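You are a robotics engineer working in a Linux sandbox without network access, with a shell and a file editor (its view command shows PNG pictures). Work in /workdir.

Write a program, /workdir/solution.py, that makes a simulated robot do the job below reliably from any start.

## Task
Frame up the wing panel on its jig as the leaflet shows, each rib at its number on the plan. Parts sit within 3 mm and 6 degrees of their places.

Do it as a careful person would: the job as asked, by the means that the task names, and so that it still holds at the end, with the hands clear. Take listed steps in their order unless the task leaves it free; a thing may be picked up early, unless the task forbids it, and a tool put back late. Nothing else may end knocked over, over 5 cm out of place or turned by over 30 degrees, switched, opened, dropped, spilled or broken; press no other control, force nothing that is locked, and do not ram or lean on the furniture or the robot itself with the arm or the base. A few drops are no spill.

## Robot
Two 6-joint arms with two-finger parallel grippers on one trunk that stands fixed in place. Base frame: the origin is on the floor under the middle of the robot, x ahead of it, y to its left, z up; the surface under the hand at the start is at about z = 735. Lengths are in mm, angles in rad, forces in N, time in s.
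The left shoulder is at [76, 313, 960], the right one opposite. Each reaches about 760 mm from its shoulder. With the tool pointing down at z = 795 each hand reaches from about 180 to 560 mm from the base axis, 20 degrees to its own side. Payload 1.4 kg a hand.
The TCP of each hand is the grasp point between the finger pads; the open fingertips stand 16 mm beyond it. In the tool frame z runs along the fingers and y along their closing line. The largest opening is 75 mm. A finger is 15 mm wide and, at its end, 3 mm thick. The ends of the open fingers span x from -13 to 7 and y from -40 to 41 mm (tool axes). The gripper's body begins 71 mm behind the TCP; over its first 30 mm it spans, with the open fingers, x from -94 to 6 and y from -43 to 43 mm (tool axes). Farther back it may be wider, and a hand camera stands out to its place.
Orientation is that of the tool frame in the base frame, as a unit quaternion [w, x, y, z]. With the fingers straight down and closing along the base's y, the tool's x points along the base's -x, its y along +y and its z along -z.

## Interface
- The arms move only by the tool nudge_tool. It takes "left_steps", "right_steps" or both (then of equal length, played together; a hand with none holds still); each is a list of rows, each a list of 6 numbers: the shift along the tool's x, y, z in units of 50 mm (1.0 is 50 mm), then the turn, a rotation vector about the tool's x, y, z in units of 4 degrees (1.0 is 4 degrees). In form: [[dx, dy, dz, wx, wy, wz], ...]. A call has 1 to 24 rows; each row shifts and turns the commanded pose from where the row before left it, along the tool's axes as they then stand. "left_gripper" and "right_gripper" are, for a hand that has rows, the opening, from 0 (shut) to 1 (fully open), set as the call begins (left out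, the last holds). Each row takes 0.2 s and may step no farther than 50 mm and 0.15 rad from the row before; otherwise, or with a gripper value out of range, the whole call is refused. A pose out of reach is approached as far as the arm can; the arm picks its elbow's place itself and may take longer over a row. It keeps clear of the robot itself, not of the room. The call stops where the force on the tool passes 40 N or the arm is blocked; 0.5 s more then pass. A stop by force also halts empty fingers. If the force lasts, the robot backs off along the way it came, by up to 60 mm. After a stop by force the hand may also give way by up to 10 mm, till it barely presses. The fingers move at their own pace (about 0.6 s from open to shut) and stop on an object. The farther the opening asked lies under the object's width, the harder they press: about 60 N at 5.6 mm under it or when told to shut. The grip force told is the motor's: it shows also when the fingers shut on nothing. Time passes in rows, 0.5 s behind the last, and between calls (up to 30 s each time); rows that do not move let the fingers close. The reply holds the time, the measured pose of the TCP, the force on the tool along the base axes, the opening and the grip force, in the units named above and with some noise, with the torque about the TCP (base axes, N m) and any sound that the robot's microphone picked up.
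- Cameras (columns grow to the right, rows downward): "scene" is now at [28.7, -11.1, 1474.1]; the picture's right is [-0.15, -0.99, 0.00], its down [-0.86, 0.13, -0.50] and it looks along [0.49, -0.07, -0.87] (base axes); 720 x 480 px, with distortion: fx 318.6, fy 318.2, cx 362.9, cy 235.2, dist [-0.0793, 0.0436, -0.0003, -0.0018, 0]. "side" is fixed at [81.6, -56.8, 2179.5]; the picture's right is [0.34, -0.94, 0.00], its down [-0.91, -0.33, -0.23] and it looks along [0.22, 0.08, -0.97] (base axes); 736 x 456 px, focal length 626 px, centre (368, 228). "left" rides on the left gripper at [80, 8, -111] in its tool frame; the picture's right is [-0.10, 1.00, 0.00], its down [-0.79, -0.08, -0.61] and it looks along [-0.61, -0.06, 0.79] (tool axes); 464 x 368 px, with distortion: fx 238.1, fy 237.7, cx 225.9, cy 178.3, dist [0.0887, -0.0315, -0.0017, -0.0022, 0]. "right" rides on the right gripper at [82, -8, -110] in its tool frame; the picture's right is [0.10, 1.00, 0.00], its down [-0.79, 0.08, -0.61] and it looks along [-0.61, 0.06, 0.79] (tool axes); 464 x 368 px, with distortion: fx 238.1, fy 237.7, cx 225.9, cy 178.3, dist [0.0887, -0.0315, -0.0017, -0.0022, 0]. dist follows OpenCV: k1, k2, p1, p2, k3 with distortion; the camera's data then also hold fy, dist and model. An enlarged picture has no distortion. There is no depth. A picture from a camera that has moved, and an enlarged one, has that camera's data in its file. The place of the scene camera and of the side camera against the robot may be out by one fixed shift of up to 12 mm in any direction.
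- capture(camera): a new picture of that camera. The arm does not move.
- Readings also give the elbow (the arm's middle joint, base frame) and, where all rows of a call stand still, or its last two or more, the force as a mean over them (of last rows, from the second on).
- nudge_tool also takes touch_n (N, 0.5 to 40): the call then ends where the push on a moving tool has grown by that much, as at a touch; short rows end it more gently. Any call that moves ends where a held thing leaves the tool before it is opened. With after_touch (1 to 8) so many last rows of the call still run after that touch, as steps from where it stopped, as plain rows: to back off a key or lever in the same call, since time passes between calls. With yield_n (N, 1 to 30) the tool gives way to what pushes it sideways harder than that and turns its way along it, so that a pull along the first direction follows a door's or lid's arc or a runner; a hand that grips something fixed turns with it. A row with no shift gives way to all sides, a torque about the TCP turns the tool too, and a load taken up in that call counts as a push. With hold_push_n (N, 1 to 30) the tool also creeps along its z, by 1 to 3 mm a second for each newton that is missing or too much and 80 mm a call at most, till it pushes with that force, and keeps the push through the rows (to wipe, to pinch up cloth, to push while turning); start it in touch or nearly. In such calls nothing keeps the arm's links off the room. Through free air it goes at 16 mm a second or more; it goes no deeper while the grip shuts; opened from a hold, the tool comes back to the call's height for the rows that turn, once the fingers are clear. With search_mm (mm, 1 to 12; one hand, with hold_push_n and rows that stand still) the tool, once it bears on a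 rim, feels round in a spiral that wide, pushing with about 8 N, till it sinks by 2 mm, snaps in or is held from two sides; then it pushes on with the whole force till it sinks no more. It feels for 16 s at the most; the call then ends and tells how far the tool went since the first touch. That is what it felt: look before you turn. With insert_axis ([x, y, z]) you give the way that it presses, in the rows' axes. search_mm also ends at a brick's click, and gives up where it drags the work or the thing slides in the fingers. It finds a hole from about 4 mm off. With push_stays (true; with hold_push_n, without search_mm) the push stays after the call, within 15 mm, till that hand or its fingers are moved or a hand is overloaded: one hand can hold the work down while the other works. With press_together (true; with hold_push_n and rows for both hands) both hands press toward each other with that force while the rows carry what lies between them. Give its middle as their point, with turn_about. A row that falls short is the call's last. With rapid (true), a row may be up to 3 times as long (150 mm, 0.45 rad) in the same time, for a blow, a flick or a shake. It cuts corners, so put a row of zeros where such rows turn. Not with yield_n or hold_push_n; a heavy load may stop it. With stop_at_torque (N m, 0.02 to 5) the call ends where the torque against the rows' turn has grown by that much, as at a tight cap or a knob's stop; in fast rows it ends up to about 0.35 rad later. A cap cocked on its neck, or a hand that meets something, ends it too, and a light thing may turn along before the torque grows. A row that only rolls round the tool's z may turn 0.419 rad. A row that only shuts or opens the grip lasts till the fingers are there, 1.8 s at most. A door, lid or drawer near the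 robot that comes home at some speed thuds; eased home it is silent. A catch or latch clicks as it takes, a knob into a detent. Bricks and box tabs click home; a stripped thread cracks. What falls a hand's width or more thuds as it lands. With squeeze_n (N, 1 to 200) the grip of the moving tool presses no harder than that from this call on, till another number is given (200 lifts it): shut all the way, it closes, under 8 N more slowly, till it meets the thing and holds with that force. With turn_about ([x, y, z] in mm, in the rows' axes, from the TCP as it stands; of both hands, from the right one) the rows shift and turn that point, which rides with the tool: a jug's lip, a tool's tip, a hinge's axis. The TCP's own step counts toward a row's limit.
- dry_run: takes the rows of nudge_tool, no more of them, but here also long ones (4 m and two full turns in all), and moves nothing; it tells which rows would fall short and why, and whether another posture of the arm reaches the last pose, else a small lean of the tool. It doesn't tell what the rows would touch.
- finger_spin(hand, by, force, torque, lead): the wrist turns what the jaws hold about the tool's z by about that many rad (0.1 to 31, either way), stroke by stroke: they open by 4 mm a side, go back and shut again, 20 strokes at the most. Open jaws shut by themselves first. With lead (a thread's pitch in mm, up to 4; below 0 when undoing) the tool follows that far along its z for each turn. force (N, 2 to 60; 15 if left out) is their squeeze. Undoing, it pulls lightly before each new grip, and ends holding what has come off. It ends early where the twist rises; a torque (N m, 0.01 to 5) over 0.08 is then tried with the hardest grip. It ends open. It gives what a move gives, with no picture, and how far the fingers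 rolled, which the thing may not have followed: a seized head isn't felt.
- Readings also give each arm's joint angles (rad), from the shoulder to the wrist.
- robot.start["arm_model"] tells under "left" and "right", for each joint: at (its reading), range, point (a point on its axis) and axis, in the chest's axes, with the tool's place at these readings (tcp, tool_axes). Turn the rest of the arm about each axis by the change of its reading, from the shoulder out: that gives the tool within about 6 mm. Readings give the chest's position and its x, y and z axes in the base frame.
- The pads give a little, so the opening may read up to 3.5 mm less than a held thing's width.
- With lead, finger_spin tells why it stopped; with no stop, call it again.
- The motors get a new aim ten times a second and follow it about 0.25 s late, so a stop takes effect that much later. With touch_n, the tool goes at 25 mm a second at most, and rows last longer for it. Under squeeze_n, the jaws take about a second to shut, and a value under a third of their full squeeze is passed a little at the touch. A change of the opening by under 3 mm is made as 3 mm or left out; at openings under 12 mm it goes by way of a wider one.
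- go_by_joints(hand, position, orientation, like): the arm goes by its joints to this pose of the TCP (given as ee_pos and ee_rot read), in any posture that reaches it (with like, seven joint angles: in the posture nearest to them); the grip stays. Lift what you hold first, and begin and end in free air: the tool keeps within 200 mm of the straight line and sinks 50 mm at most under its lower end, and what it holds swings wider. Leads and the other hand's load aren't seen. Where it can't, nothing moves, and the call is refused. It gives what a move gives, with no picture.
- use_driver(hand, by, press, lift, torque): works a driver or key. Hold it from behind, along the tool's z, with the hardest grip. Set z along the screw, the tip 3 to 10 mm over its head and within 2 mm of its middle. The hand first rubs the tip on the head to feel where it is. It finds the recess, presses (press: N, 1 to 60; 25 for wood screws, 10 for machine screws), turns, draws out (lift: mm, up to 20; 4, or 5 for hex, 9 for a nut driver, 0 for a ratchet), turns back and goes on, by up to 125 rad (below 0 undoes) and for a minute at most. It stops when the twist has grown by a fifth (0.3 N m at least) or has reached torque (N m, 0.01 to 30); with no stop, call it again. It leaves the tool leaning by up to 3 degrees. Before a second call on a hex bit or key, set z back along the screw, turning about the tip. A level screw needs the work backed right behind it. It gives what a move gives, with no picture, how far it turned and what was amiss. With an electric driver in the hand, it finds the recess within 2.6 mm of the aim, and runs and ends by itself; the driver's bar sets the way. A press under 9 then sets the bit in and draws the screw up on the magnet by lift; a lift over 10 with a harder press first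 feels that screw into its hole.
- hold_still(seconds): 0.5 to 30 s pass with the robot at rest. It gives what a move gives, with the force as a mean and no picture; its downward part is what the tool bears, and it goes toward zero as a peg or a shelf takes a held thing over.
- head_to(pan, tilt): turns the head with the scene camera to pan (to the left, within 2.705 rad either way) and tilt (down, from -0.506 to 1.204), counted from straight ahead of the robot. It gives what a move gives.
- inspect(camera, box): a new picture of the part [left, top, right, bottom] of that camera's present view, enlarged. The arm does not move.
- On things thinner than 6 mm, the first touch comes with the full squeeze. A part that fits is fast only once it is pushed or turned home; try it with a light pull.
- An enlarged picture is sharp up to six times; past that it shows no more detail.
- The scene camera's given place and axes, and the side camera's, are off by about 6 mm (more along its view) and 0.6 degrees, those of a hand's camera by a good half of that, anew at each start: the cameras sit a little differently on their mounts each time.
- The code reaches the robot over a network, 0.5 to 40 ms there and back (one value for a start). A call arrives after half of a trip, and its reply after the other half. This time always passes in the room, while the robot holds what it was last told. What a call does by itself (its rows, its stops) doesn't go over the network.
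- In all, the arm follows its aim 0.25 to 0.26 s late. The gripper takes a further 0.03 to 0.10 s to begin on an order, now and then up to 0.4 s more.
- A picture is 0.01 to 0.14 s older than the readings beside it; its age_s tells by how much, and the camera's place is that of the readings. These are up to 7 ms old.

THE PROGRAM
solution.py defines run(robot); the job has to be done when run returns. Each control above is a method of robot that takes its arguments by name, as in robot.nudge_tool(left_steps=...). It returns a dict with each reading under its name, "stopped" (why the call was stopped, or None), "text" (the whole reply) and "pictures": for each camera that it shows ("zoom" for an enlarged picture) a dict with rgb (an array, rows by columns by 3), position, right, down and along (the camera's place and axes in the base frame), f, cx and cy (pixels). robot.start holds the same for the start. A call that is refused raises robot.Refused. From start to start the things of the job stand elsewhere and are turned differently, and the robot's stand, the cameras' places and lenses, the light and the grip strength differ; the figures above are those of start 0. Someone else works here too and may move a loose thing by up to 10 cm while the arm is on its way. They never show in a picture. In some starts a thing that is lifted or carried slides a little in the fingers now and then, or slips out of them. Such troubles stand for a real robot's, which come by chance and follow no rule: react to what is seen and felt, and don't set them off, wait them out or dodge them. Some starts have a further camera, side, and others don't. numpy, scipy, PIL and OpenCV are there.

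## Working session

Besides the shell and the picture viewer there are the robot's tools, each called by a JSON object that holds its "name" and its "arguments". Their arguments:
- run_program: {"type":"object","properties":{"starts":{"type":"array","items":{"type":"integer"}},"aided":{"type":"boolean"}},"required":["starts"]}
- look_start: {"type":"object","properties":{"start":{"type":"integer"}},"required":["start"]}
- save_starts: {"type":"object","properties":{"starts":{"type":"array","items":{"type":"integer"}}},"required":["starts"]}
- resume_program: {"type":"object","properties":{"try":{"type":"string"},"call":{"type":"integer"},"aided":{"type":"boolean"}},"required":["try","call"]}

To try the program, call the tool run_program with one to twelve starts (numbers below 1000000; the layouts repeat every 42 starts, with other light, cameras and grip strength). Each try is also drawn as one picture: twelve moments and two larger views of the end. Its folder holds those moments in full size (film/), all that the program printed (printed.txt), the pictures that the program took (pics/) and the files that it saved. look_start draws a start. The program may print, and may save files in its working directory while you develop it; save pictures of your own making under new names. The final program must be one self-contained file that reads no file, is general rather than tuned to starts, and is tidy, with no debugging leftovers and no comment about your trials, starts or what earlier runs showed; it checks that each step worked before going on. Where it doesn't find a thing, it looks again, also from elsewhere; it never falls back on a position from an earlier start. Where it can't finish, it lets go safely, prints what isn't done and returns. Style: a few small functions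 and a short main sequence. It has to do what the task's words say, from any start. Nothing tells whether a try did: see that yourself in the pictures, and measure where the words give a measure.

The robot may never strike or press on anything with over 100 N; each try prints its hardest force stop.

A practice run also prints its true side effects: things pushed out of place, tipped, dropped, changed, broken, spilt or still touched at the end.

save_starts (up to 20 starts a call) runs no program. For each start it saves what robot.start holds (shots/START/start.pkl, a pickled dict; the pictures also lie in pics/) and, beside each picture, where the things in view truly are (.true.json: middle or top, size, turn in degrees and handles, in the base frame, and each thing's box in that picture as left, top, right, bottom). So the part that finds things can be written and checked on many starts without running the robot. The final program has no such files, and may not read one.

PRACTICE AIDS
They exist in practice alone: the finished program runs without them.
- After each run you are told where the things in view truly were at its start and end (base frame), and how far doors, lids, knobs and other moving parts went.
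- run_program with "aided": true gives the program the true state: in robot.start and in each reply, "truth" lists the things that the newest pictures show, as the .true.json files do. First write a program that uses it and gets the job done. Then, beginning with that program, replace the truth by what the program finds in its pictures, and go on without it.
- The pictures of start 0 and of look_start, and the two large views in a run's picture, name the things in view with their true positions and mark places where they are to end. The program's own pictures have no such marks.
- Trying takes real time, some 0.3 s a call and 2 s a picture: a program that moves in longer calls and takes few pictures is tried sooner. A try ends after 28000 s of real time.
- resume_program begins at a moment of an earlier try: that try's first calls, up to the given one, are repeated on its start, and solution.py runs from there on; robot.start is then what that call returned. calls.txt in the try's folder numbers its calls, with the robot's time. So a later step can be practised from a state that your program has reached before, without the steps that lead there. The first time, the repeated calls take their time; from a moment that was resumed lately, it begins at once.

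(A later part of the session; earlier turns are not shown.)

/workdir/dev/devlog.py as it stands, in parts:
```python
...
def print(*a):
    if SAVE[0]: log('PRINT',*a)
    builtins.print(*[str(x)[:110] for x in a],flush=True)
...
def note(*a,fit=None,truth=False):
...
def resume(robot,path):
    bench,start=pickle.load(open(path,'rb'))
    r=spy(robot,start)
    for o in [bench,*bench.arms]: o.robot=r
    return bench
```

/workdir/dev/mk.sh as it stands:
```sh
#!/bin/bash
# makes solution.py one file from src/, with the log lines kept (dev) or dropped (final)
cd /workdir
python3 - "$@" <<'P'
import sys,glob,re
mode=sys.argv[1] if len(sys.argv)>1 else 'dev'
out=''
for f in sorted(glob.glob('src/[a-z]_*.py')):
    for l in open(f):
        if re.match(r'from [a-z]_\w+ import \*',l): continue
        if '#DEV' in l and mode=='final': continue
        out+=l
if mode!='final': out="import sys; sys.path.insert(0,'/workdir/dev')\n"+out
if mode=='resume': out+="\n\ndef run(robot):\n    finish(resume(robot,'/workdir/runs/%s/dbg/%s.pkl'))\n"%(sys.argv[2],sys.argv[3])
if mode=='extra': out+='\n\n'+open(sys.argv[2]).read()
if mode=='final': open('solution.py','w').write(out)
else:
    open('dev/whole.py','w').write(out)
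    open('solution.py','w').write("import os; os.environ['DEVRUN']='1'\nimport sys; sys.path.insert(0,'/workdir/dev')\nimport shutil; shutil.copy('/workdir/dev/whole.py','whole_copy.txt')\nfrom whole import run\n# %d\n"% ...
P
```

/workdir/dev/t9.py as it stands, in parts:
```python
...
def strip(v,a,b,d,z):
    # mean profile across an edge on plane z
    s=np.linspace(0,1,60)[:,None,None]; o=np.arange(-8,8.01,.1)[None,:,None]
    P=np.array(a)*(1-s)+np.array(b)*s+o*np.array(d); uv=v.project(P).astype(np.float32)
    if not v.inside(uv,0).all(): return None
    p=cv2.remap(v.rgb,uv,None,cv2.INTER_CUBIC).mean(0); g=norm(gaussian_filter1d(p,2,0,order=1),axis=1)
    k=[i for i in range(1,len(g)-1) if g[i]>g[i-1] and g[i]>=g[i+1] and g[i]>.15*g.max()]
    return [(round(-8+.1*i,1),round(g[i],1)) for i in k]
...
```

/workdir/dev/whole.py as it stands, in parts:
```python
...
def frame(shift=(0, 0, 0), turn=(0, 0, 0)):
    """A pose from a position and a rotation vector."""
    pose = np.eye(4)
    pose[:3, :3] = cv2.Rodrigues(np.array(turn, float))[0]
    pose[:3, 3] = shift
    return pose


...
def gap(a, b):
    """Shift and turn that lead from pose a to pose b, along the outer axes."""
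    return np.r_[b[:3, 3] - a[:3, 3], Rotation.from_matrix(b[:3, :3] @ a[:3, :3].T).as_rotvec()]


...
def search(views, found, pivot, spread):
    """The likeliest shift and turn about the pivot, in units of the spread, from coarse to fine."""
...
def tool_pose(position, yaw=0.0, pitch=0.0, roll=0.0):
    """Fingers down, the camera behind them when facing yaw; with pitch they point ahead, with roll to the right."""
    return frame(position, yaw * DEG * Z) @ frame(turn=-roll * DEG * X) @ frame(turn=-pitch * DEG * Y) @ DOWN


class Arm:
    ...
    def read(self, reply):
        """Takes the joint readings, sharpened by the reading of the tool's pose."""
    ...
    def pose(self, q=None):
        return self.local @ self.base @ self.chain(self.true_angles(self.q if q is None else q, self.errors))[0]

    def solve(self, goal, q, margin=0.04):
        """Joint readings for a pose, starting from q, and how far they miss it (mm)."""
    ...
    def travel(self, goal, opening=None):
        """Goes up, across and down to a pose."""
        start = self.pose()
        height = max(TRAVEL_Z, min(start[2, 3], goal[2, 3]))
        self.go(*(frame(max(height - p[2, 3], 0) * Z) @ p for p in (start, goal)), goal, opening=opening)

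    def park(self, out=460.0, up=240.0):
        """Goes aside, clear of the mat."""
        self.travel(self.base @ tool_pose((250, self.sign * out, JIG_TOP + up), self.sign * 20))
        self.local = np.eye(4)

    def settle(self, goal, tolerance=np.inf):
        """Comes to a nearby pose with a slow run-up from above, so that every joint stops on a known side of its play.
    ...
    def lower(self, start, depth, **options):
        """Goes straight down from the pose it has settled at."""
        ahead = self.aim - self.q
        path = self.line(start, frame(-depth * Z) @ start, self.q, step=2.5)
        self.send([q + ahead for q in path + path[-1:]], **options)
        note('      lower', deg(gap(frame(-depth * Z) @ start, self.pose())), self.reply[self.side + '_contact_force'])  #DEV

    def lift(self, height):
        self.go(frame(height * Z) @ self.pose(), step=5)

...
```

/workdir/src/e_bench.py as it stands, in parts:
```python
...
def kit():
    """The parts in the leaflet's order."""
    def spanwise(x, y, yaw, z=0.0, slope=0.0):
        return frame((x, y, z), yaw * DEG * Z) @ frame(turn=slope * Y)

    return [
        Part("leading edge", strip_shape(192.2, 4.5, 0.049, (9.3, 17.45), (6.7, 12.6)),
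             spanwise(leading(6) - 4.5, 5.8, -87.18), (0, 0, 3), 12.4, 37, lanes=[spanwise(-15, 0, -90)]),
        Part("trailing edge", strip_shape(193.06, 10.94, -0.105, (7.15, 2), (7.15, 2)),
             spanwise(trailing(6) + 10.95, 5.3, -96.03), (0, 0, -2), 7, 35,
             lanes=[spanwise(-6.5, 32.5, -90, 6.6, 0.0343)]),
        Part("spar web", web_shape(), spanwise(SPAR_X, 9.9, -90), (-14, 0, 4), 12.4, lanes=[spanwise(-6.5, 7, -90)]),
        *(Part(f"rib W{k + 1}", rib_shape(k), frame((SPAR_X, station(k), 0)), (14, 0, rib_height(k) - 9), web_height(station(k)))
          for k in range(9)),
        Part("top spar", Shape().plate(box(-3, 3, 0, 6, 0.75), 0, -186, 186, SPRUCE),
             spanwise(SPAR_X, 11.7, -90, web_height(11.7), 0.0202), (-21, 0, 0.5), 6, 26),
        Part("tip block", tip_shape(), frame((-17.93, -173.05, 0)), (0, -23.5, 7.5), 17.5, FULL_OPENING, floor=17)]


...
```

View /workdir/pics/m.png

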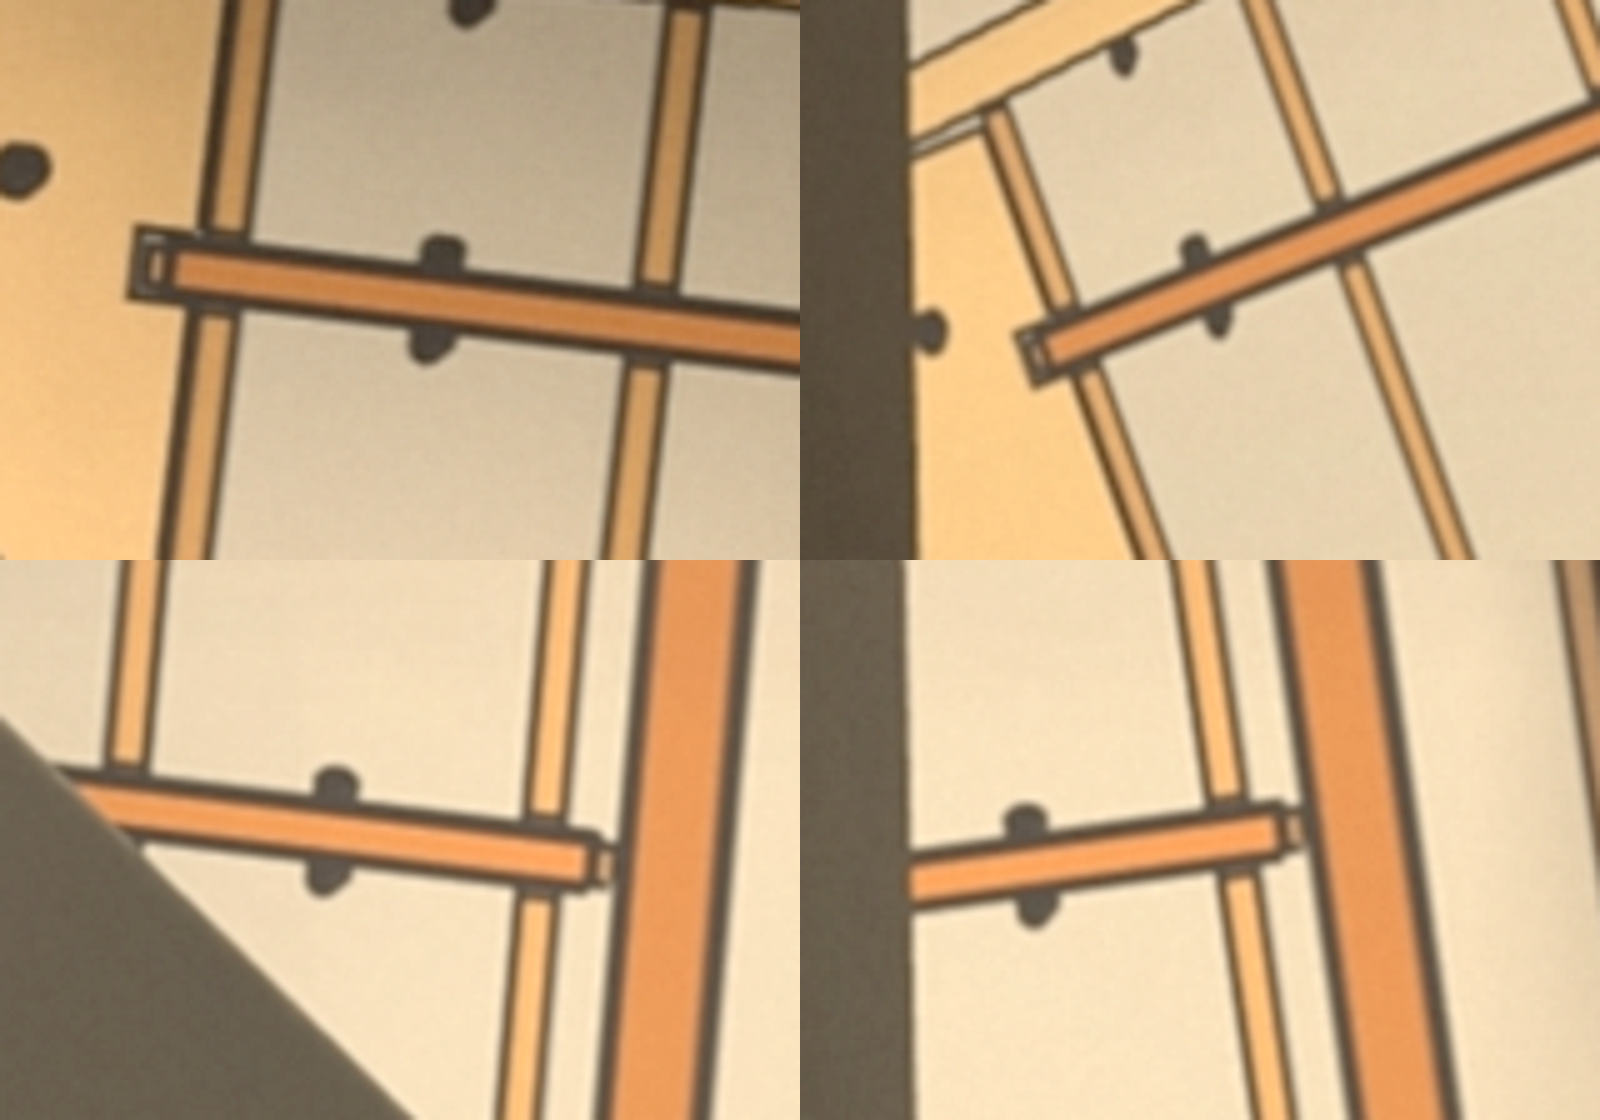

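```bash
cd /workdir; sed -i 's/spanwise(SPAR_X, 11.7, -90, web_height(11.7), 0.0202)/spanwise(SPAR_X, 10, -90, web_height(10), 0.0202)/' src/e_bench.py; grep -n "0.0202" src/e_bench.py; ls -d runs/0[234]* | tr '\n' ' '; echo; cat > dev/r1.py <<'E'
import glob,re,sys
for d in sorted(glob.glob('/workdir/runs/'+sys.argv[1])):
    try: L=open(d+'/log.txt').read().split('\n')
    except: continue
    p=''
    for i,l in enumerate(L):
        if '== checkpoint' in l: p=' '.join(l.split()[2:4])
        if l.startswith('plan'): side=re.search('left|right',l).group()
        if 'RETRY' in l and re.search(sys.argv[2],p):
            back=L[max(i-14,0):i]
            at=[x for x in back if x.startswith('  at')]
            st=[x for x in back if 'settle' in x]
            lo=[x for x in back if 'lower' in x]
            tr=[x.strip()[6:] for x in L[i-8:i+12] if 'TRUTH' in x]
            print(d.split('/')[-1],p,side,'|',at[-1][5:] if at else '', '| settle',st[-1].split('settle')[1][:34] if st else '','| low',lo[-1].split('lower')[1][:22] if lo else '',[t[:12]+t[t.find('change')+6:] for t in tr])
E
python3 dev/r1.py '0[34]*' 'rib'
```

```text
56:             spanwise(SPAR_X, 10, -90, web_height(10), 0.0202), (-21, 0, 0.5), 6, 26),
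runs/020_start0 runs/021_start0 runs/022_start0 runs/023_start0 runs/024_start0 runs/025_start0 runs/026_start0 runs/027_start0 runs/028_start1 runs/028_start11 runs/028_start14 runs/028_start2 runs/028_start5 runs/028_start8 runs/029_start10 runs/029_start13 runs/029_start15 runs/029_start16 runs/029_start17 runs/029_start18 runs/029_start19 runs/029_start3 runs/029_start4 runs/029_start6 runs/029_start7 runs/029_start9 runs/030_start10 runs/030_start13 runs/030_start15 runs/030_start16 runs/030_start17 runs/030_start18 runs/030_start19 runs/030_start3 runs/030_start4 runs/030_start6 runs/030_start7 runs/030_start9 runs/031_start20 runs/031_start21 runs/031_start22 runs/031_start23 runs/031_start24 runs/031_start25 runs/031_start26 runs/031_start27 runs/031_start28 runs/031_start29 runs/031_start30 runs/031_start31 runs/032_start26 runs/033_start26 runs/034_start24 runs/035_start10 runs/035_start11 runs/035_start21 runs/035_start22 runs/035_start26 runs/035_start29 runs/036_start29 runs/037_start29 runs/038_start18 runs/038_start29 runs/038_start30 runs/038_start35 runs/039_start29 runs/040_start29 runs/041_start29 runs/042_start29 runs/043_start29 runs/044_start29 runs/045_start32 runs/045_start33 runs/045_start34 runs/045_start35 runs/045_start36 runs/045_start37 runs/045_start44 runs/045_start48 runs/045_start50 runs/045_start51 runs/045_start53 runs/045_start71 runs/046_start32 runs/047_start122 runs/047_start124 runs/047_start84 runs/047_start85 runs/047_start86 runs/047_start89 runs/047_start90 runs/047_start92 runs/047_start93 runs/047_start95 runs/047_start96 runs/047_start98 runs/048_start5 runs/049_start5 
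030_start10 rib W7 right | [ 0.89 -1.14  3.34 -0.56 -0.23  0.46] true [-16. -81.   9. -90.   0.] | settle  3 0.59 [ 0.11 -0.57  0.51  0.16 - | low  [-0.61 -1.68 14.38 -0 ['slotted spar [ 0.  0.  0.  0. -2.]']
030_start16 rib W4 left | [ 0.83  0.1   2.55  1.78 -3.78  0.12] true [-12.  55.  15. -89.   4.] | settle  8 0.52 [-0.25  0.15 -0.44  0.15   | low  [-1.27 -0.56  7.01 -0 ['leading edge [0. 0. 1. 0. 3.]', 'slotted spar [-1.  0.  0.  0.  5.]', 'leading edge [ 1.  0. -1.  0. -3.]', 'slotted spar [ 1.  0.  0.  0. -5.]']
030_start16 rib W4 left | [ 0.61 -1.52  7.44  0.36  0.05 -0.06] true [-12.  54.  18. -90.   2.] | settle  9 0.52 [ 0.08  0.35 -0.72  0.16   | low  [ 0.06 -1.57 10.3   0 []
030_start16 rib W4 left | [-2.21  0.45  9.87  1.21  6.74  0.16] true [-14.  55.  18. -90.   7.] | settle  2 0.63 [-0.42 -0.01  1.17  0.13   | low  [-0.71 -0.6  10.98  0 []
030_start18 rib W3 right | [ 2.89 -2.74 25.27  0.8  -0.49  1.14] true [ -9.  97.  36. -90.   1.] | settle  16 9.38 [ 4.88  5.65 12.19  1.12  | low  []
030_start19 rib W4 left | [ 1.98 -0.44  7.4  -0.33  0.3   0.39] true [-10.  55.  18. -89.   0.] | settle  2 0.53 [-0.13  0.43  0.25  0.08   | low  [ 1.51 -0.64 10.88 -0 []
030_start7 rib W1 right | [ 0.78  2.84  9.82  1.07 -0.99  0.81] true [ -7. 192.  23. -90.   1.] | settle  15 0.92 [-0.34  0.64  0.78 -0.03  | low  [ 0.82  1.15 13.54 -0 ['slotted spar [0. 0. 0. 0. 2.]', 'slotted spar [-1.  0.  0.  0. -3.]']
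030_start7 rib W3 right | [ 2.06  0.69  7.83 -0.22 -0.15  0.04] true [ -9. 101.  19. -90.   1.] | settle  11 0.60 [-0.43 -0.06 -0.46 -0.17  | low  [ 1.02  1.   11.66 -0 []
030_start9 rib W5 right | [-0.05 -1.33 10.51 -1.56  0.02 -0.87] true [-14.   9.  21. -91.   1.] | settle  9 0.81 [ 0.63  0.22  1.01  0.1  - | low  [-0.69 -0.36 13.98 -0 []
031_start23 rib W5 right | [ 1.08  1.59 14.18  0.86 -0.1   0.28] true [-12.  11.  25. -90.   1.] | settle  4 0.46 [ 0.04 -0.36 -0.41 -0.02   | low  [ 0.72  1.97 17.2   0 ['slotted spar [-2.  0.  0.  0.  6.]', 'slotted spar [ 1.  0.  0.  0. -7.]', 'rib3 [382. 1 [0. 0. 1. 0. 2.]', 'rib4 [381. 1 [0. 1. 0. 0. 2.]']
031_start23 rib W8 left | [-0.53  0.94 11.28  0.47  0.5   0.24] true [ -17. -124.   20.  -89.    1.] | settle  2 0.59 [ 0.01  0.45  1.13 -0.11 - | low  [-0.77  0.39 14.95  0 []
031_start31 rib W5 right | [ 0.5   1.85  9.37 -0.13 -1.75  0.  ] true [-12.  12.  21. -90.   2.] | settle  5 0.67 [ 0.07 -0.35 -1.52 -0.23   | low  [ 0.23  1.92 13.17 -0 ['slotted spar [1. 0. 0. 0. 4.]', 'slotted spar [-1.  0.  0.  0. -5.]']
045_start32 rib W1 right | [ 1.65  1.59  5.12  1.07  0.41 -0.26] true [ -7. 190.  16. -91.   1.] | settle  3 0.67 [-0.41 -0.16 -1.23 -0.14   | low  [-0.29  1.12 11.09  0 ['slotted spar [ 0. -5.  2.  0.  1.]', 'slotted spar [ 0. -2.  0.  0.  0.]', 'slotted spar [0. 1. 3. 0. 1.]']
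045_start32 rib W1 right | [ 0.86  2.03  8.59  1.86 -0.36  0.7 ] true [ -7. 191.  21. -90.   0.] | settle  2 0.46 [ 0.17  0.33  0.64  0.09 - | low  [-0.17  0.61 12.29  0 ['slotted spar [0. 1. 3. 0. 1.]', 'slotted spar [-1. -1. -2.  0.  5.]', 'slotted spar [ 1.  0. -1.  0. -6.]', 'slotted spar [0. 1. 4. 0. 1.]']
045_start32 rib W1 right | [ 0.84  2.05  8.76  2.01 -0.6   0.9 ] true [ -7. 191.  21. -90.   0.] | settle  3 0.63 [ 0.42 -0.27  0.86  0.14 - | low  [-0.64  0.67 12.55 -0 ['slotted spar [0. 1. 4. 0. 1.]']
045_start32 rib W1 right | [ 0.8   1.67  8.83  0.65 -0.66  0.25] true [ -7. 192.  22. -90.   1.] | settle  6 0.71 [-0.3  -0.32 -1.27 -0.23 - | low  [ 0.17  0.75 12.71  0 ['slotted spar [-2.  0.  0.  0.  6.]', 'slotted spar [-6.  3. 11. -3. 13.]', 'slotted spar [-1.  0.  0. -1.  2.]']
045_start32 rib W1 right | [10.67  1.99 19.08 -1.95 -2.72 -0.25] true [  2. 190.  32. -92.   2.] | settle  2 0.39 [ 0.08 -0.17  0.65 -0.03 - | low  [ 6.99  2.05 22.2   0 ['slotted spar [-6.  3. 11. -3. 13.]', 'slotted spar [-1.  0.  0. -1.  2.]', 'slotted spar [0. 2. 6. 0. 4.]', 'slotted spar [0. 0. 3. 0. 1.]', 'slotted spar [-15.   0. -15.  -5. -16.]']
045_start32 rib W1 right | [ 3.77 -0.97 18.53 -1.38 -0.47 -1.18] true [ -4. 189.  31. -91.   1.] | settle  4 0.66 [ 0.45 -0.17  0.91  0.11 - | low  [ 1.79  0.63 22.2   0 ['slotted spar [-4.  2.  3. -1.  7.]', 'slotted spar [-1.  0. -2.  0. -9.]', 'slotted spar [-3.  2.  3. -1.  9.]']
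045_start32 rib W1 right | [ 3.85 -0.27 18.29 -0.04 -0.73 -1.79] true [ -4. 190.  31. -92.   1.] | settle  5 0.67 [-0.19  0.23 -1.17  0.02 - | low  [ 2.39  0.96 22.05  0 ['slotted spar [-3.  2.  3. -1.  9.]', 'slotted spar [ 0.  0. -2.  0. -6.]', 'slotted spar [ 0.  0.  0.  0. -3.]', 'slotted spar [-3.  2.  6. -2. 13.]']
045_start32 rib W1 right | [ 6.12  1.7  18.02  0.18 -1.77 -0.6 ] true [ -2. 192.  31. -90.   2.] | settle  3 0.60 [ 0.22  0.04  1.43  0.17 - | low  [ 3.9   1.46 21.28  0 ['slotted spar [-3.  2.  6. -2. 13.]', 'slotted spar [ 29.  -6. -19.  11. -11.]', 'slotted spar [-1.  0.  0.  0. -2.]', 'slotted spar [ -2.   0.   0.   0. -12.]', 'slotted spar [0. 0. 2. 0. 1.]']
045_start32 rib W1 right | [ 1.87  2.22  8.82  1.59 -1.12  0.97] true [ -6. 192.  21. -90.   1.] | settle  4 0.37 [ 0.03 -0.2   0.98  0.24   | low  [ 0.51  0.82 12.08 -0 ['slotted spar [0. 0. 2. 0. 1.]', 'slotted spar [ 0. -1. -2.  1. 16.]', 'slotted spar [18.  0. 10.  6. -3.]', 'slotted spar [  8.   0. -10.   1.   5.]', 'slotted spar [ 3.  0.  0.  1. -3.]', 'slotted spar [ -1.  -1.  -2.   0. -16.]']
045_start32 rib W1 right | [ 9.47  3.48 18.01  2.83 -2.37 -0.4 ] true [  1. 194.  32. -90.   3.] | settle  12 0.51 [ 0.39  0.06  0.42  0.04  | low  [ 5.9   2.87 21.19  0 ['slotted spar [-9.  2. 17. -3. 24.]', 'slotted spar [ 0.  0.  2. -1.  1.]', 'slotted spar [-2.  3. 11. -1.  8.]', 'slotted spar [ 16.   1. -17.   5.  57.]', 'slotted spar [  5.  -1. -15.   2.   0.]']
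045_start32 rib W1 right | [ 1.53  1.83  5.98  0.86 -0.16 -0.13] true [ -6. 191.  19. -91.   1.] | settle  4 0.56 [-0.15  0.05  1.15  0.12 - | low  [ 0.8   1.48 10.13  0 ['slotted spar [-6. 10. 59. -2. -2.]', 'slotted spar [  6. -10. -60.   2.   1.]', 'slotted spar [-7. 10. 58. -2. -1.]']
045_start32 rib W1 right | [ 1.56  2.24  6.32  0.78 -0.2  -0.23] true [ -6. 191.  19. -91.   2.] | settle  12 0.98 [ 0.25 -0.72 -0.02 -0.1   | low  [ 0.59  2.16 10.47  0 ['slotted spar [-7. 10. 58. -2. -1.]', 'slotted spar [  5. -11. -58.   1.   1.]', 'slotted spar [-5. 10. 57. -1. -2.]']
045_start32 rib W1 right | [ 1.79  2.45  6.14  1.23 -0.42 -0.33] true [ -6. 191.  19. -91.   1.] | settle  2 0.57 [ 0.18 -0.02  1.53  0.02 - | low  [ 0.33  1.4  10.38  0 ['slotted spar [-5. 10. 57. -1. -2.]', 'slotted spar [  6. -10. -58.   2.   2.]', 'slotted spar [-7. 10. 58. -3.  0.]']
045_start32 rib W1 right | [ 2.06  2.15  6.34  0.87 -0.42  0.12] true [ -6. 191.  19. -91.   1.] | settle  9 0.73 [ 0.06 -0.55  0.81  0.04   | low  [ 0.96  1.34 10.41 -0 ['slotted spar [-7. 10. 58. -3.  0.]', 'slotted spar [  5. -11. -58.   2.   1.]', 'slotted spar [-8.  3. 33. -3. -2.]']
045_start32 rib W1 right | [ 1.27  2.77  9.53  0.51 -1.08  0.31] true [ -6. 193.  23. -90.   1.] | settle  8 0.82 [-0.17  0.64 -0.51  0.04 - | low  [ 0.71  1.16 13.46  0 ['slotted spar [-8.  3. 33. -3. -2.]', 'slotted spar [  5.  -3. -34.   2.   2.]']
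045_start32 rib W1 right | [ 1.57  2.78  6.26  1.8  -0.31 -0.43] true [ -6. 192.  19. -91.   1.] | settle  8 0.84 [ 0.54  0.36  0.96  0.13 - | low  [ 0.29  1.92 10.55  0 ['slotted spar [-5. 11. 58. -2.  0.]', 'slotted spar [  5. -11. -58.   2.   0.]', 'slotted spar [-12.  11.  56.  -5.   0.]']
045_start32 rib W1 right | [ 2.8   2.83  6.5   1.05 -0.39 -0.66] true [ -5. 192.  19. -92.   1.] | settle  11 0.40 [0.09 0.09 0.55 0.07 0.   | low  [ 1.95  2.16 10.49  0 ['slotted spar [-12.  11.  56.  -5.   0.]', 'slotted spar [ 10. -11. -58.   1.  35.]', 'slotted spar [  1.   0.  -3.   0. -35.]']
045_start32 rib W1 right | [-0.18  0.42  3.67 -0.06 -0.06 -0.26] true [ -8. 191.  16. -90.   0.] | settle  5 0.58 [ 0.52  0.17  0.22 -0.04   | low  [-0.68  0.11  7.93  0 ['slotted spar [  1.   0.  -3.   0. -35.]', 'leading edge [0. 0. 1. 0. 8.]', 'leading edge [ 1.  0. -1.  0. -8.]']
045_start32 rib W1 right | [ 3.98  2.86  5.09  2.12 -1.19 -0.51] true [ -4. 191.  18. -92.   1.] | settle  6 0.42 [-0.25  0.17  0.93 -0.   - | low  [ 2.51  2.44  9.57  0 []
045_start32 rib W1 right | [ 0.6   1.5   3.9   2.08 -0.46  0.38] true [ -7. 191.  16. -90.   0.] | settle  2 0.55 [ 0.29 -0.14 -1.31 -0.19   | low  [-0.27 -0.22  7.98  0 []
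045_start32 rib W1 right | [ 1.02  2.08  3.93  0.96 -0.31 -0.51] true [ -7. 191.  16. -91.   1.] | settle  3 0.43 [-0.27 -0.07  0.25  0.03   | low  [-0.05  1.81  8.21 -0 ['leading edge [-1.  0.  1.  0.  4.]', 'leading edge [ 1.  0. -1.  0. -4.]']
045_start32 rib W1 right | [ 0.49  1.66  4.05  1.33 -0.21 -0.14] true [ -7. 191.  16. -91.   1.] | settle  8 0.29 [-0.19 -0.04 -0.68  0.11 - | low  [-0.4   0.79  7.65  0 ['leading edge [-1.  0.  1.  0.  8.]', 'leading edge [ 1.  0. -1.  0. -8.]']
045_start32 rib W1 right | [ 0.87  1.67  3.8   1.69 -0.87  0.52] true [ -7. 191.  16. -90.   1.] | settle  2 0.50 [0.2  0.35 0.5  0.1  0.05  | low  [ 0.2   0.24  7.6  -0 ['leading edge [-1.  0.  1.  0.  8.]', 'leading edge [ 1.  0. -1.  0. -8.]']
045_start32 rib W1 right | [ 2.42  3.77  9.98  1.28 -1.13  1.1 ] true [ -5. 193.  23. -90.   2.] | settle  7 0.45 [-0.36  0.03 -0.12 -0.02   | low  [ 1.22  1.64 10.6  -0 []
045_start32 rib W1 right | [ 1.43  2.22  5.39  1.01 -0.5  -0.35] true [ -6. 191.  18. -91.   1.] | settle  11 0.63 [0.44 0.13 1.48 0.07 0.06 | low  [ 0.72  1.85  9.26  0 []
045_start32 rib W1 right | [ 0.44  0.22  3.65 -0.57 -0.31 -0.04] true [ -7. 191.  16. -90.   0.] | settle  3 0.50 [-0.36 -0.12 -0.31 -0.14   | low  [-0.72 -0.05  7.66 -0 ['leading edge [-1.  0.  1.  0.  8.]', 'leading edge [ 1.  0. -1.  0. -8.]']
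045_start32 rib W1 right | [ 0.43  0.4   3.72  0.28 -0.34  0.04] true [ -7. 191.  16. -90.   1.] | settle  5 0.66 [ 0.11 -0.56 -0.94 -0.02 - | low  [-0.36 -0.19  7.   -0 ['leading edge [-1.  0.  1.  0.  7.]', 'leading edge [ 1.  0. -1.  0. -7.]']
045_start32 rib W1 right | [ 0.64  2.25  4.14  2.28 -0.07 -0.38] true [ -7. 191.  16. -91.   0.] | settle  1 0.29 [ 0.03  0.01 -0.54 -0.1    | low  [ 0.47  1.35  8.14  0 []
045_start32 rib W1 right | [ 1.23  2.66  4.    1.15 -0.69 -0.47] true [ -6. 191.  16. -91.   1.] | settle  3 0.61 [-0.13 -0.47 -0.26  0.09   | low  [ 0.3   1.86  7.91  0 []
045_start32 rib W1 right | [ 1.03  2.18  5.13  0.82 -0.57 -0.23] true [ -7. 191.  18. -91.   1.] | settle  9 0.70 [-0.43 -0.12  1.74  0.18 - | low  [ 0.24  0.99  9.05 -0 []
045_start33 rib W3 right | [ 1.32  1.36  7.31 -1.31 -1.2  -0.08] true [-10. 100.  19. -91.   3.] | settle  3 0.35 [ 0.03 -0.27  0.37  0.1    | low  [ 0.94  1.14 10.87 -0 ['slotted spar [-1.  0.  0.  0.  3.]', 'slotted spar [ 0.  0.  0.  0. -4.]']
045_start33 rib W3 right | [ 1.11  0.54  6.93 -1.61 -0.27 -0.71] true [-10. 100.  19. -91.   2.] | settle  8 0.67 [ 0.02  0.49  1.31  0.07 - | low  [ 0.87  1.54 10.65  0 ['slotted spar [-1.  0.  0.  0.  5.]', 'slotted spar [ 1.  0.  0.  0. -5.]']
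045_start35 rib W5 right | [ 1.66  1.22  6.71 -0.33 -0.6  -0.2 ] true [-12.  10.  17. -91.   2.] | settle  2 0.60 [-0.39 -0.02  1.41 -0.2  - | low  [ 0.82  1.25  9.5   0 ['slotted spar [0. 0. 0. 0. 2.]', 'slotted spar [ 0.  0.  0.  0. -2.]']
045_start44 rib W6 right | [-0.31 -1.14 10.92 -2.7   0.35 -0.67] true [-15. -36.  21. -91.   2.] | settle  1 0.54 [ 0.05 -0.11  1.3  -0.24 - | low  [-1.12 -0.37 14.66 -0 ['slotted spar [0. 0. 0. 0. 3.]', 'slotted spar [ 0.  0.  0.  0. -3.]']
045_start44 rib W7 right | [ 1.93  0.25  5.94 -1.62 -0.41 -0.41] true [-14. -80.  16. -90.   1.] | settle  3 0.38 [ 0.18 -0.12  0.08 -0.3    | low  [ 1.06  0.58 10.02 -0 []
045_start50 rib W2 left | [-0.43  0.54 11.19 -0.47  0.06 -0.17] true [-11. 147.  23. -90.   1.] | settle  5 0.31 [ 0.   -0.16  0.42 -0.16 - | low  [-1.78  1.12 13.65  0 ['leading edge [0. 0. 1. 0. 2.]', 'slotted spar [-1.  0.  0.  0.  5.]', 'slotted spar [ 1.  0.  0.  0. -5.]']
045_start51 rib W6 left | [ 2.39 -1.95 13.44  0.24 -0.64  0.17] true [-13. -37.  24. -90.   1.] | settle  11 0.85 [ 0.77 -0.14 -0.48 -0.06  | low  [ 1.7  -2.09 16.84 -0 ['leading edge [0. 0. 1. 0. 4.]', 'slotted spar [1. 0. 0. 0. 3.]', 'leading edge [-1.  0. -1.  0. -4.]', 'slotted spar [-1.  0.  0.  0. -3.]', 'leading edge [0. 0. 1. 0. 2.]', 'leading edge [ 0.  0. -1.  0. -3.]']
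045_start71 rib W2 left | [ 1.48  0.25  8.16  1.58 -0.3   0.27] true [ -8. 145.  20. -90.   1.] | settle  8 0.69 [ 0.03  0.4  -0.55  0.22 - | low  [ 1.16 -0.19 11.34  0 []
```

```bash
cd /workdir; grep -n "checkpoint" runs/045_start32/log.txt; cat > dev/x3.py <<'E'
def run(robot):
    import devlog
    bench=resume(robot,'/workdir/runs/045_start32/dbg/rib_W1.pkl')
    L,R=bench.arms
    for arm,y,pitch in ((R,190,5),(R,100,5),(R,10,5),(R,-125,5),(L,145,5),(L,-35,15)):
        arm.mate.park(400,130); arm.local=np.eye(4)
        goal=tool_pose((-20,y,75),0,pitch)
        arm.travel(frame(16*Z)@goal,opening=10)
        note('POSE',arm.side,y,arm.q)
        for rep in range(5):
            arm.settle(goal,0.6)
            note('  ahead',arm.ahead*1000,'way',arm.way,'aim-q',(arm.aim-arm.q)*1000)
            arm.lower(goal,8)
            note('  aim-q',(arm.aim-arm.q)*1000)
            start=arm.pose(); q0=arm.q
            arm.lift(5 if rep%2 else 15)
            note('  LIFT',deg(gap(start,arm.pose())),'aim-q',(arm.aim-arm.q)*1000,'dq',(arm.q-q0)*1000,'wanted',(arm.solve(frame((5 if rep%2 else 15)*Z)@start,q0)[0]-q0)*1000)
E
dev/mk.sh extra dev/x3.py
```

```text
91:== checkpoint leading edge calls 64 robot time 142.0 real 233 cpu 29
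119:== checkpoint trailing edge calls 95 robot time 210.5 real 336 cpu 36
162:== checkpoint spar web calls 145 robot time 318.3 real 500 cpu 43
190:== checkpoint rib W1 calls 173 robot time 373.5 real 581 cpu 48
```

{"name": "resume_program", "arguments": {"try": "045_start32", "call": 173, "aided": true}}

```text
start 32: the program crashed; ended at 384 s after 2 calls; force stops 0; side effects: none; picture: runs/050_start32/film.png
truly, at the start (base frame, mm): wing jig middle [393.0, -70.0, 761.0], turned -90.0 degrees; leading edge strip middle [580.0, -64.0, 767.0], turned -93.0 degrees; trailing edge strip middle [534.0, -64.0, 762.0], turned -84.0 degrees; slotted spar web middle [259.0, -60.0, 756.0], turned -90.0 degrees; numbered rib middle [361.0, -415.0, 759.0], turned -180.0 degrees; numbered rib middle [361.0, 282.0, 759.0], turned 180.0 degrees; numbered rib middle [473.0, -412.0, 758.0], turned 180.0 degrees; numbered rib middle [473.0, 284.0, 758.0], turned 180.0 degrees; numbered rib middle [305.0, -410.0, 758.0], turned -180.0 degrees; numbered rib middle [305.0, 287.0, 757.0], turned -180.0 degrees; numbered rib middle [417.0, -407.0, 757.0], turned 180.0 degrees; numbered rib middle [417.0, 289.0, 756.0], turned 180.0 degrees; numbered rib middle [529.0, 290.0, 756.0], turned 180.0 degrees; top spar middle [227.0, -70.0, 762.0], turned -90.0 degrees; wing tip block middle [536.0, -384.0, 753.0], turned -4.0 degrees; green project board middle [405.0, -70.0, 747.0], turned -90.0 degrees
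truly, at the end (base frame, mm): wing jig middle [393.0, -70.0, 761.0], turned -90.0 degrees; leading edge strip middle [312.0, -64.0, 771.0], turned -90.0 degrees; trailing edge strip middle [453.0, -63.0, 766.0], turned -90.0 degrees; slotted spar web middle [358.0, -60.0, 772.0], turned -90.0 degrees; numbered rib middle [361.0, -415.0, 759.0], turned 180.0 degrees; numbered rib middle [361.0, 282.0, 759.0], turned 180.0 degrees; numbered rib middle [473.0, -412.0, 758.0], turned 180.0 degrees; numbered rib middle [473.0, 284.0, 758.0], turned 180.0 degrees; numbered rib middle [305.0, -410.0, 758.0], turned 180.0 degrees; numbered rib middle [305.0, 287.0, 757.0], turned 180.0 degrees; numbered rib middle [417.0, -407.0, 757.0], turned 180.0 degrees; numbered rib middle [417.0, 289.0, 756.0], turned 180.0 degrees; numbered rib middle [529.0, 290.0, 756.0], turned 180.0 degrees; top spar middle [227.0, -70.0, 762.0], turned -90.0 degrees; wing tip block middle [536.0, -384.0, 753.0], turned -4.0 degrees; green project board middle [405.0, -70.0, 747.0], turned -90.0 degrees
Traceback (most recent call last):
  File "/workdir/dev/whole.py", line 1388, in run
    arm.settle(goal,0.6)
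    ~~~~~~~~~~^^^^^^^^^^
  File "/workdir/dev/whole.py", line 700, in settle
    raise Trouble(f"the {self.side} arm cannot reach that pose")
whole.Trouble: the right arm cannot reach that pose
```

```bash
cd /workdir; d=$(ls -d runs/* | tail -1); echo $d; cut -c1-210 $d/log.txt | sed 's/  */ /g' | head -165
```

```text
runs/050_start32
POSE right 190 [0.91 1.28 0.58 1.5 1.7 0.84] 
```

```bash
cd /workdir; grep "^plan" runs/045_start32/log.txt | head -6; sed -i 's/((R,190,5),(R,100,5),(R,10,5),(R,-125,5),(L,145,5),(L,-35,15))/((R,190,15),(R,100,5),(R,10,5),(R,-125,5),(L,145,5),(L,-35,15))/; s/(-20,y,75)/(-20,y,48)/' dev/x3.py; dev/mk.sh extra dev/x3.py
```

```text
plan leading edge 60.35 right [  52.46   -1.49   16.5   -50.58    8.95 -170.75] [-80.     5.8    0.     0.     0.   -87.19] 
plan trailing edge 26.24 right [  7.46  -0.    12.24  51.13  -0.   172.6 ] [ 60.81   5.3    0.    -0.    -0.   -96.04] 
plan spar web 0.00 right [-14.1    0.    20.07   7.85  -0.   179.84] [-34.5    9.9    0.     0.     0.   -90.01] 
plan rib W1 61.16 right [  8.6    0.    30.73   0.   -25.     0.  ] [-34.5 190.    0.    0.    0.    0. ] 
plan rib W1 59.59 right [  8.6    0.    30.73   0.   -25.     0.  ] [-34.5 190.    0.    0.    0.    0. ] 
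plan rib W1 62.70 right [  8.6    0.    30.73   0.   -25.     0.  ] [-34.5 190.    0.    0.    0.    0. ] 
```

{"name": "resume_program", "arguments": {"try": "045_start32", "call": 173, "aided": true}}

```text
start 32: the program crashed; ended at 384 s after 2 calls; force stops 0; side effects: none; picture: runs/051_start32/film.png
truly, at the start (base frame, mm): wing jig middle [393.0, -70.0, 761.0], turned -90.0 degrees; leading edge strip middle [580.0, -64.0, 767.0], turned -93.0 degrees; trailing edge strip middle [534.0, -64.0, 762.0], turned -84.0 degrees; slotted spar web middle [259.0, -60.0, 756.0], turned -90.0 degrees; numbered rib middle [361.0, -415.0, 759.0], turned -180.0 degrees; numbered rib middle [361.0, 282.0, 759.0], turned 180.0 degrees; numbered rib middle [473.0, -412.0, 758.0], turned 180.0 degrees; numbered rib middle [473.0, 284.0, 758.0], turned 180.0 degrees; numbered rib middle [305.0, -410.0, 758.0], turned -180.0 degrees; numbered rib middle [305.0, 287.0, 757.0], turned -180.0 degrees; numbered rib middle [417.0, -407.0, 757.0], turned 180.0 degrees; numbered rib middle [417.0, 289.0, 756.0], turned 180.0 degrees; numbered rib middle [529.0, 290.0, 756.0], turned 180.0 degrees; top spar middle [227.0, -70.0, 762.0], turned -90.0 degrees; wing tip block middle [536.0, -384.0, 753.0], turned -4.0 degrees; green project board middle [405.0, -70.0, 747.0], turned -90.0 degrees
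truly, at the end (base frame, mm): wing jig middle [393.0, -70.0, 761.0], turned -90.0 degrees; leading edge strip middle [312.0, -64.0, 771.0], turned -90.0 degrees; trailing edge strip middle [453.0, -63.0, 766.0], turned -90.0 degrees; slotted spar web middle [358.0, -60.0, 772.0], turned -90.0 degrees; numbered rib middle [361.0, -415.0, 759.0], turned 180.0 degrees; numbered rib middle [361.0, 282.0, 759.0], turned 180.0 degrees; numbered rib middle [473.0, -412.0, 758.0], turned 180.0 degrees; numbered rib middle [473.0, 284.0, 758.0], turned 180.0 degrees; numbered rib middle [305.0, -410.0, 758.0], turned 180.0 degrees; numbered rib middle [305.0, 287.0, 757.0], turned 180.0 degrees; numbered rib middle [417.0, -407.0, 757.0], turned 180.0 degrees; numbered rib middle [417.0, 289.0, 756.0], turned 180.0 degrees; numbered rib middle [529.0, 290.0, 756.0], turned 180.0 degrees; top spar middle [227.0, -70.0, 762.0], turned -90.0 degrees; wing tip block middle [536.0, -384.0, 753.0], turned -4.0 degrees; green project board middle [405.0, -70.0, 747.0], turned -90.0 degrees
Traceback (most recent call last):
  File "/workdir/dev/whole.py", line 1388, in run
    arm.settle(goal,0.6)
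    ~~~~~~~~~~^^^^^^^^^^
  File "/workdir/dev/whole.py", line 700, in settle
    raise Trouble(f"the {self.side} arm cannot reach that pose")
whole.Trouble: the right arm cannot reach that pose
```

```bash
cd /workdir; d=$(ls -d runs/* | tail -1); echo $d; python3 - $d <<'E'
import sys,re
for l in open(sys.argv[1]+'/log.txt'):
    if 'settle' in l or l.startswith('  aim-q'): continue
    l=re.sub(r'(-?\d+\.\d)\d*',r'\1',l) if 'POSE' not in l else l
    l=re.sub(' +',' ',l).rstrip()
    if 'lower' in l: l=' '.join(l.replace('[ ','[').split()[:4])
    if 'ahead' in l: l=l[:l.find('aim-q')]
    print(l,end='\n' if 'LIFT' in l or 'POSE' in l else ' ')
E
```

```text
runs/051_start32
POSE right 190 [0.95 1.21 0.59 1.31 1.84 0.86]
```

```bash
cd /workdir; sed -i 's/((R,190,15),/((R,190,25),/; s/(-20,y,48)/(-28 if pitch==25 else -20,y,46)/' dev/x3.py; sed -i 's/            arm.settle(goal,0.6)/            try: arm.settle(goal,0.6)\n            except Trouble as t: note(t); break/' dev/x3.py; dev/mk.sh extra dev/x3.py
```

```text
(no output)
```

{"name": "resume_program", "arguments": {"try": "045_start32", "call": 173, "aided": true}}

```text
start 32: the program ran to its end; ended at 776 s after 163 calls; force stops 0; side effects: none; picture: runs/052_start32/film.png
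truly, at the start (base frame, mm): wing jig middle [393.0, -70.0, 761.0], turned -90.0 degrees; leading edge strip middle [580.0, -64.0, 767.0], turned -93.0 degrees; trailing edge strip middle [534.0, -64.0, 762.0], turned -84.0 degrees; slotted spar web middle [259.0, -60.0, 756.0], turned -90.0 degrees; numbered rib middle [361.0, -415.0, 759.0], turned -180.0 degrees; numbered rib middle [361.0, 282.0, 759.0], turned 180.0 degrees; numbered rib middle [473.0, -412.0, 758.0], turned 180.0 degrees; numbered rib middle [473.0, 284.0, 758.0], turned 180.0 degrees; numbered rib middle [305.0, -410.0, 758.0], turned -180.0 degrees; numbered rib middle [305.0, 287.0, 757.0], turned -180.0 degrees; numbered rib middle [417.0, -407.0, 757.0], turned 180.0 degrees; numbered rib middle [417.0, 289.0, 756.0], turned 180.0 degrees; numbered rib middle [529.0, 290.0, 756.0], turned 180.0 degrees; top spar middle [227.0, -70.0, 762.0], turned -90.0 degrees; wing tip block middle [536.0, -384.0, 753.0], turned -4.0 degrees; green project board middle [405.0, -70.0, 747.0], turned -90.0 degrees
truly, at the end (base frame, mm): wing jig middle [393.0, -70.0, 761.0], turned -90.0 degrees; leading edge strip middle [312.0, -64.0, 771.0], turned -90.0 degrees; trailing edge strip middle [453.0, -63.0, 766.0], turned -90.0 degrees; slotted spar web middle [358.0, -60.0, 772.0], turned -90.0 degrees; numbered rib middle [361.0, -415.0, 759.0], turned 180.0 degrees; numbered rib middle [361.0, 282.0, 759.0], turned 180.0 degrees; numbered rib middle [473.0, -412.0, 758.0], turned 180.0 degrees; numbered rib middle [473.0, 284.0, 758.0], turned 180.0 degrees; numbered rib middle [305.0, -410.0, 758.0], turned 180.0 degrees; numbered rib middle [305.0, 287.0, 757.0], turned 180.0 degrees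; numbered rib middle [417.0, -407.0, 757.0], turned 180.0 degrees; numbered rib middle [417.0, 289.0, 756.0], turned 180.0 degrees; numbered rib middle [529.0, 290.0, 756.0], turned 180.0 degrees; top spar middle [227.0, -70.0, 762.0], turned -90.0 degrees; wing tip block middle [536.0, -384.0, 753.0], turned -4.0 degrees; green project board middle [405.0, -70.0, 747.0], turned -90.0 degrees
```

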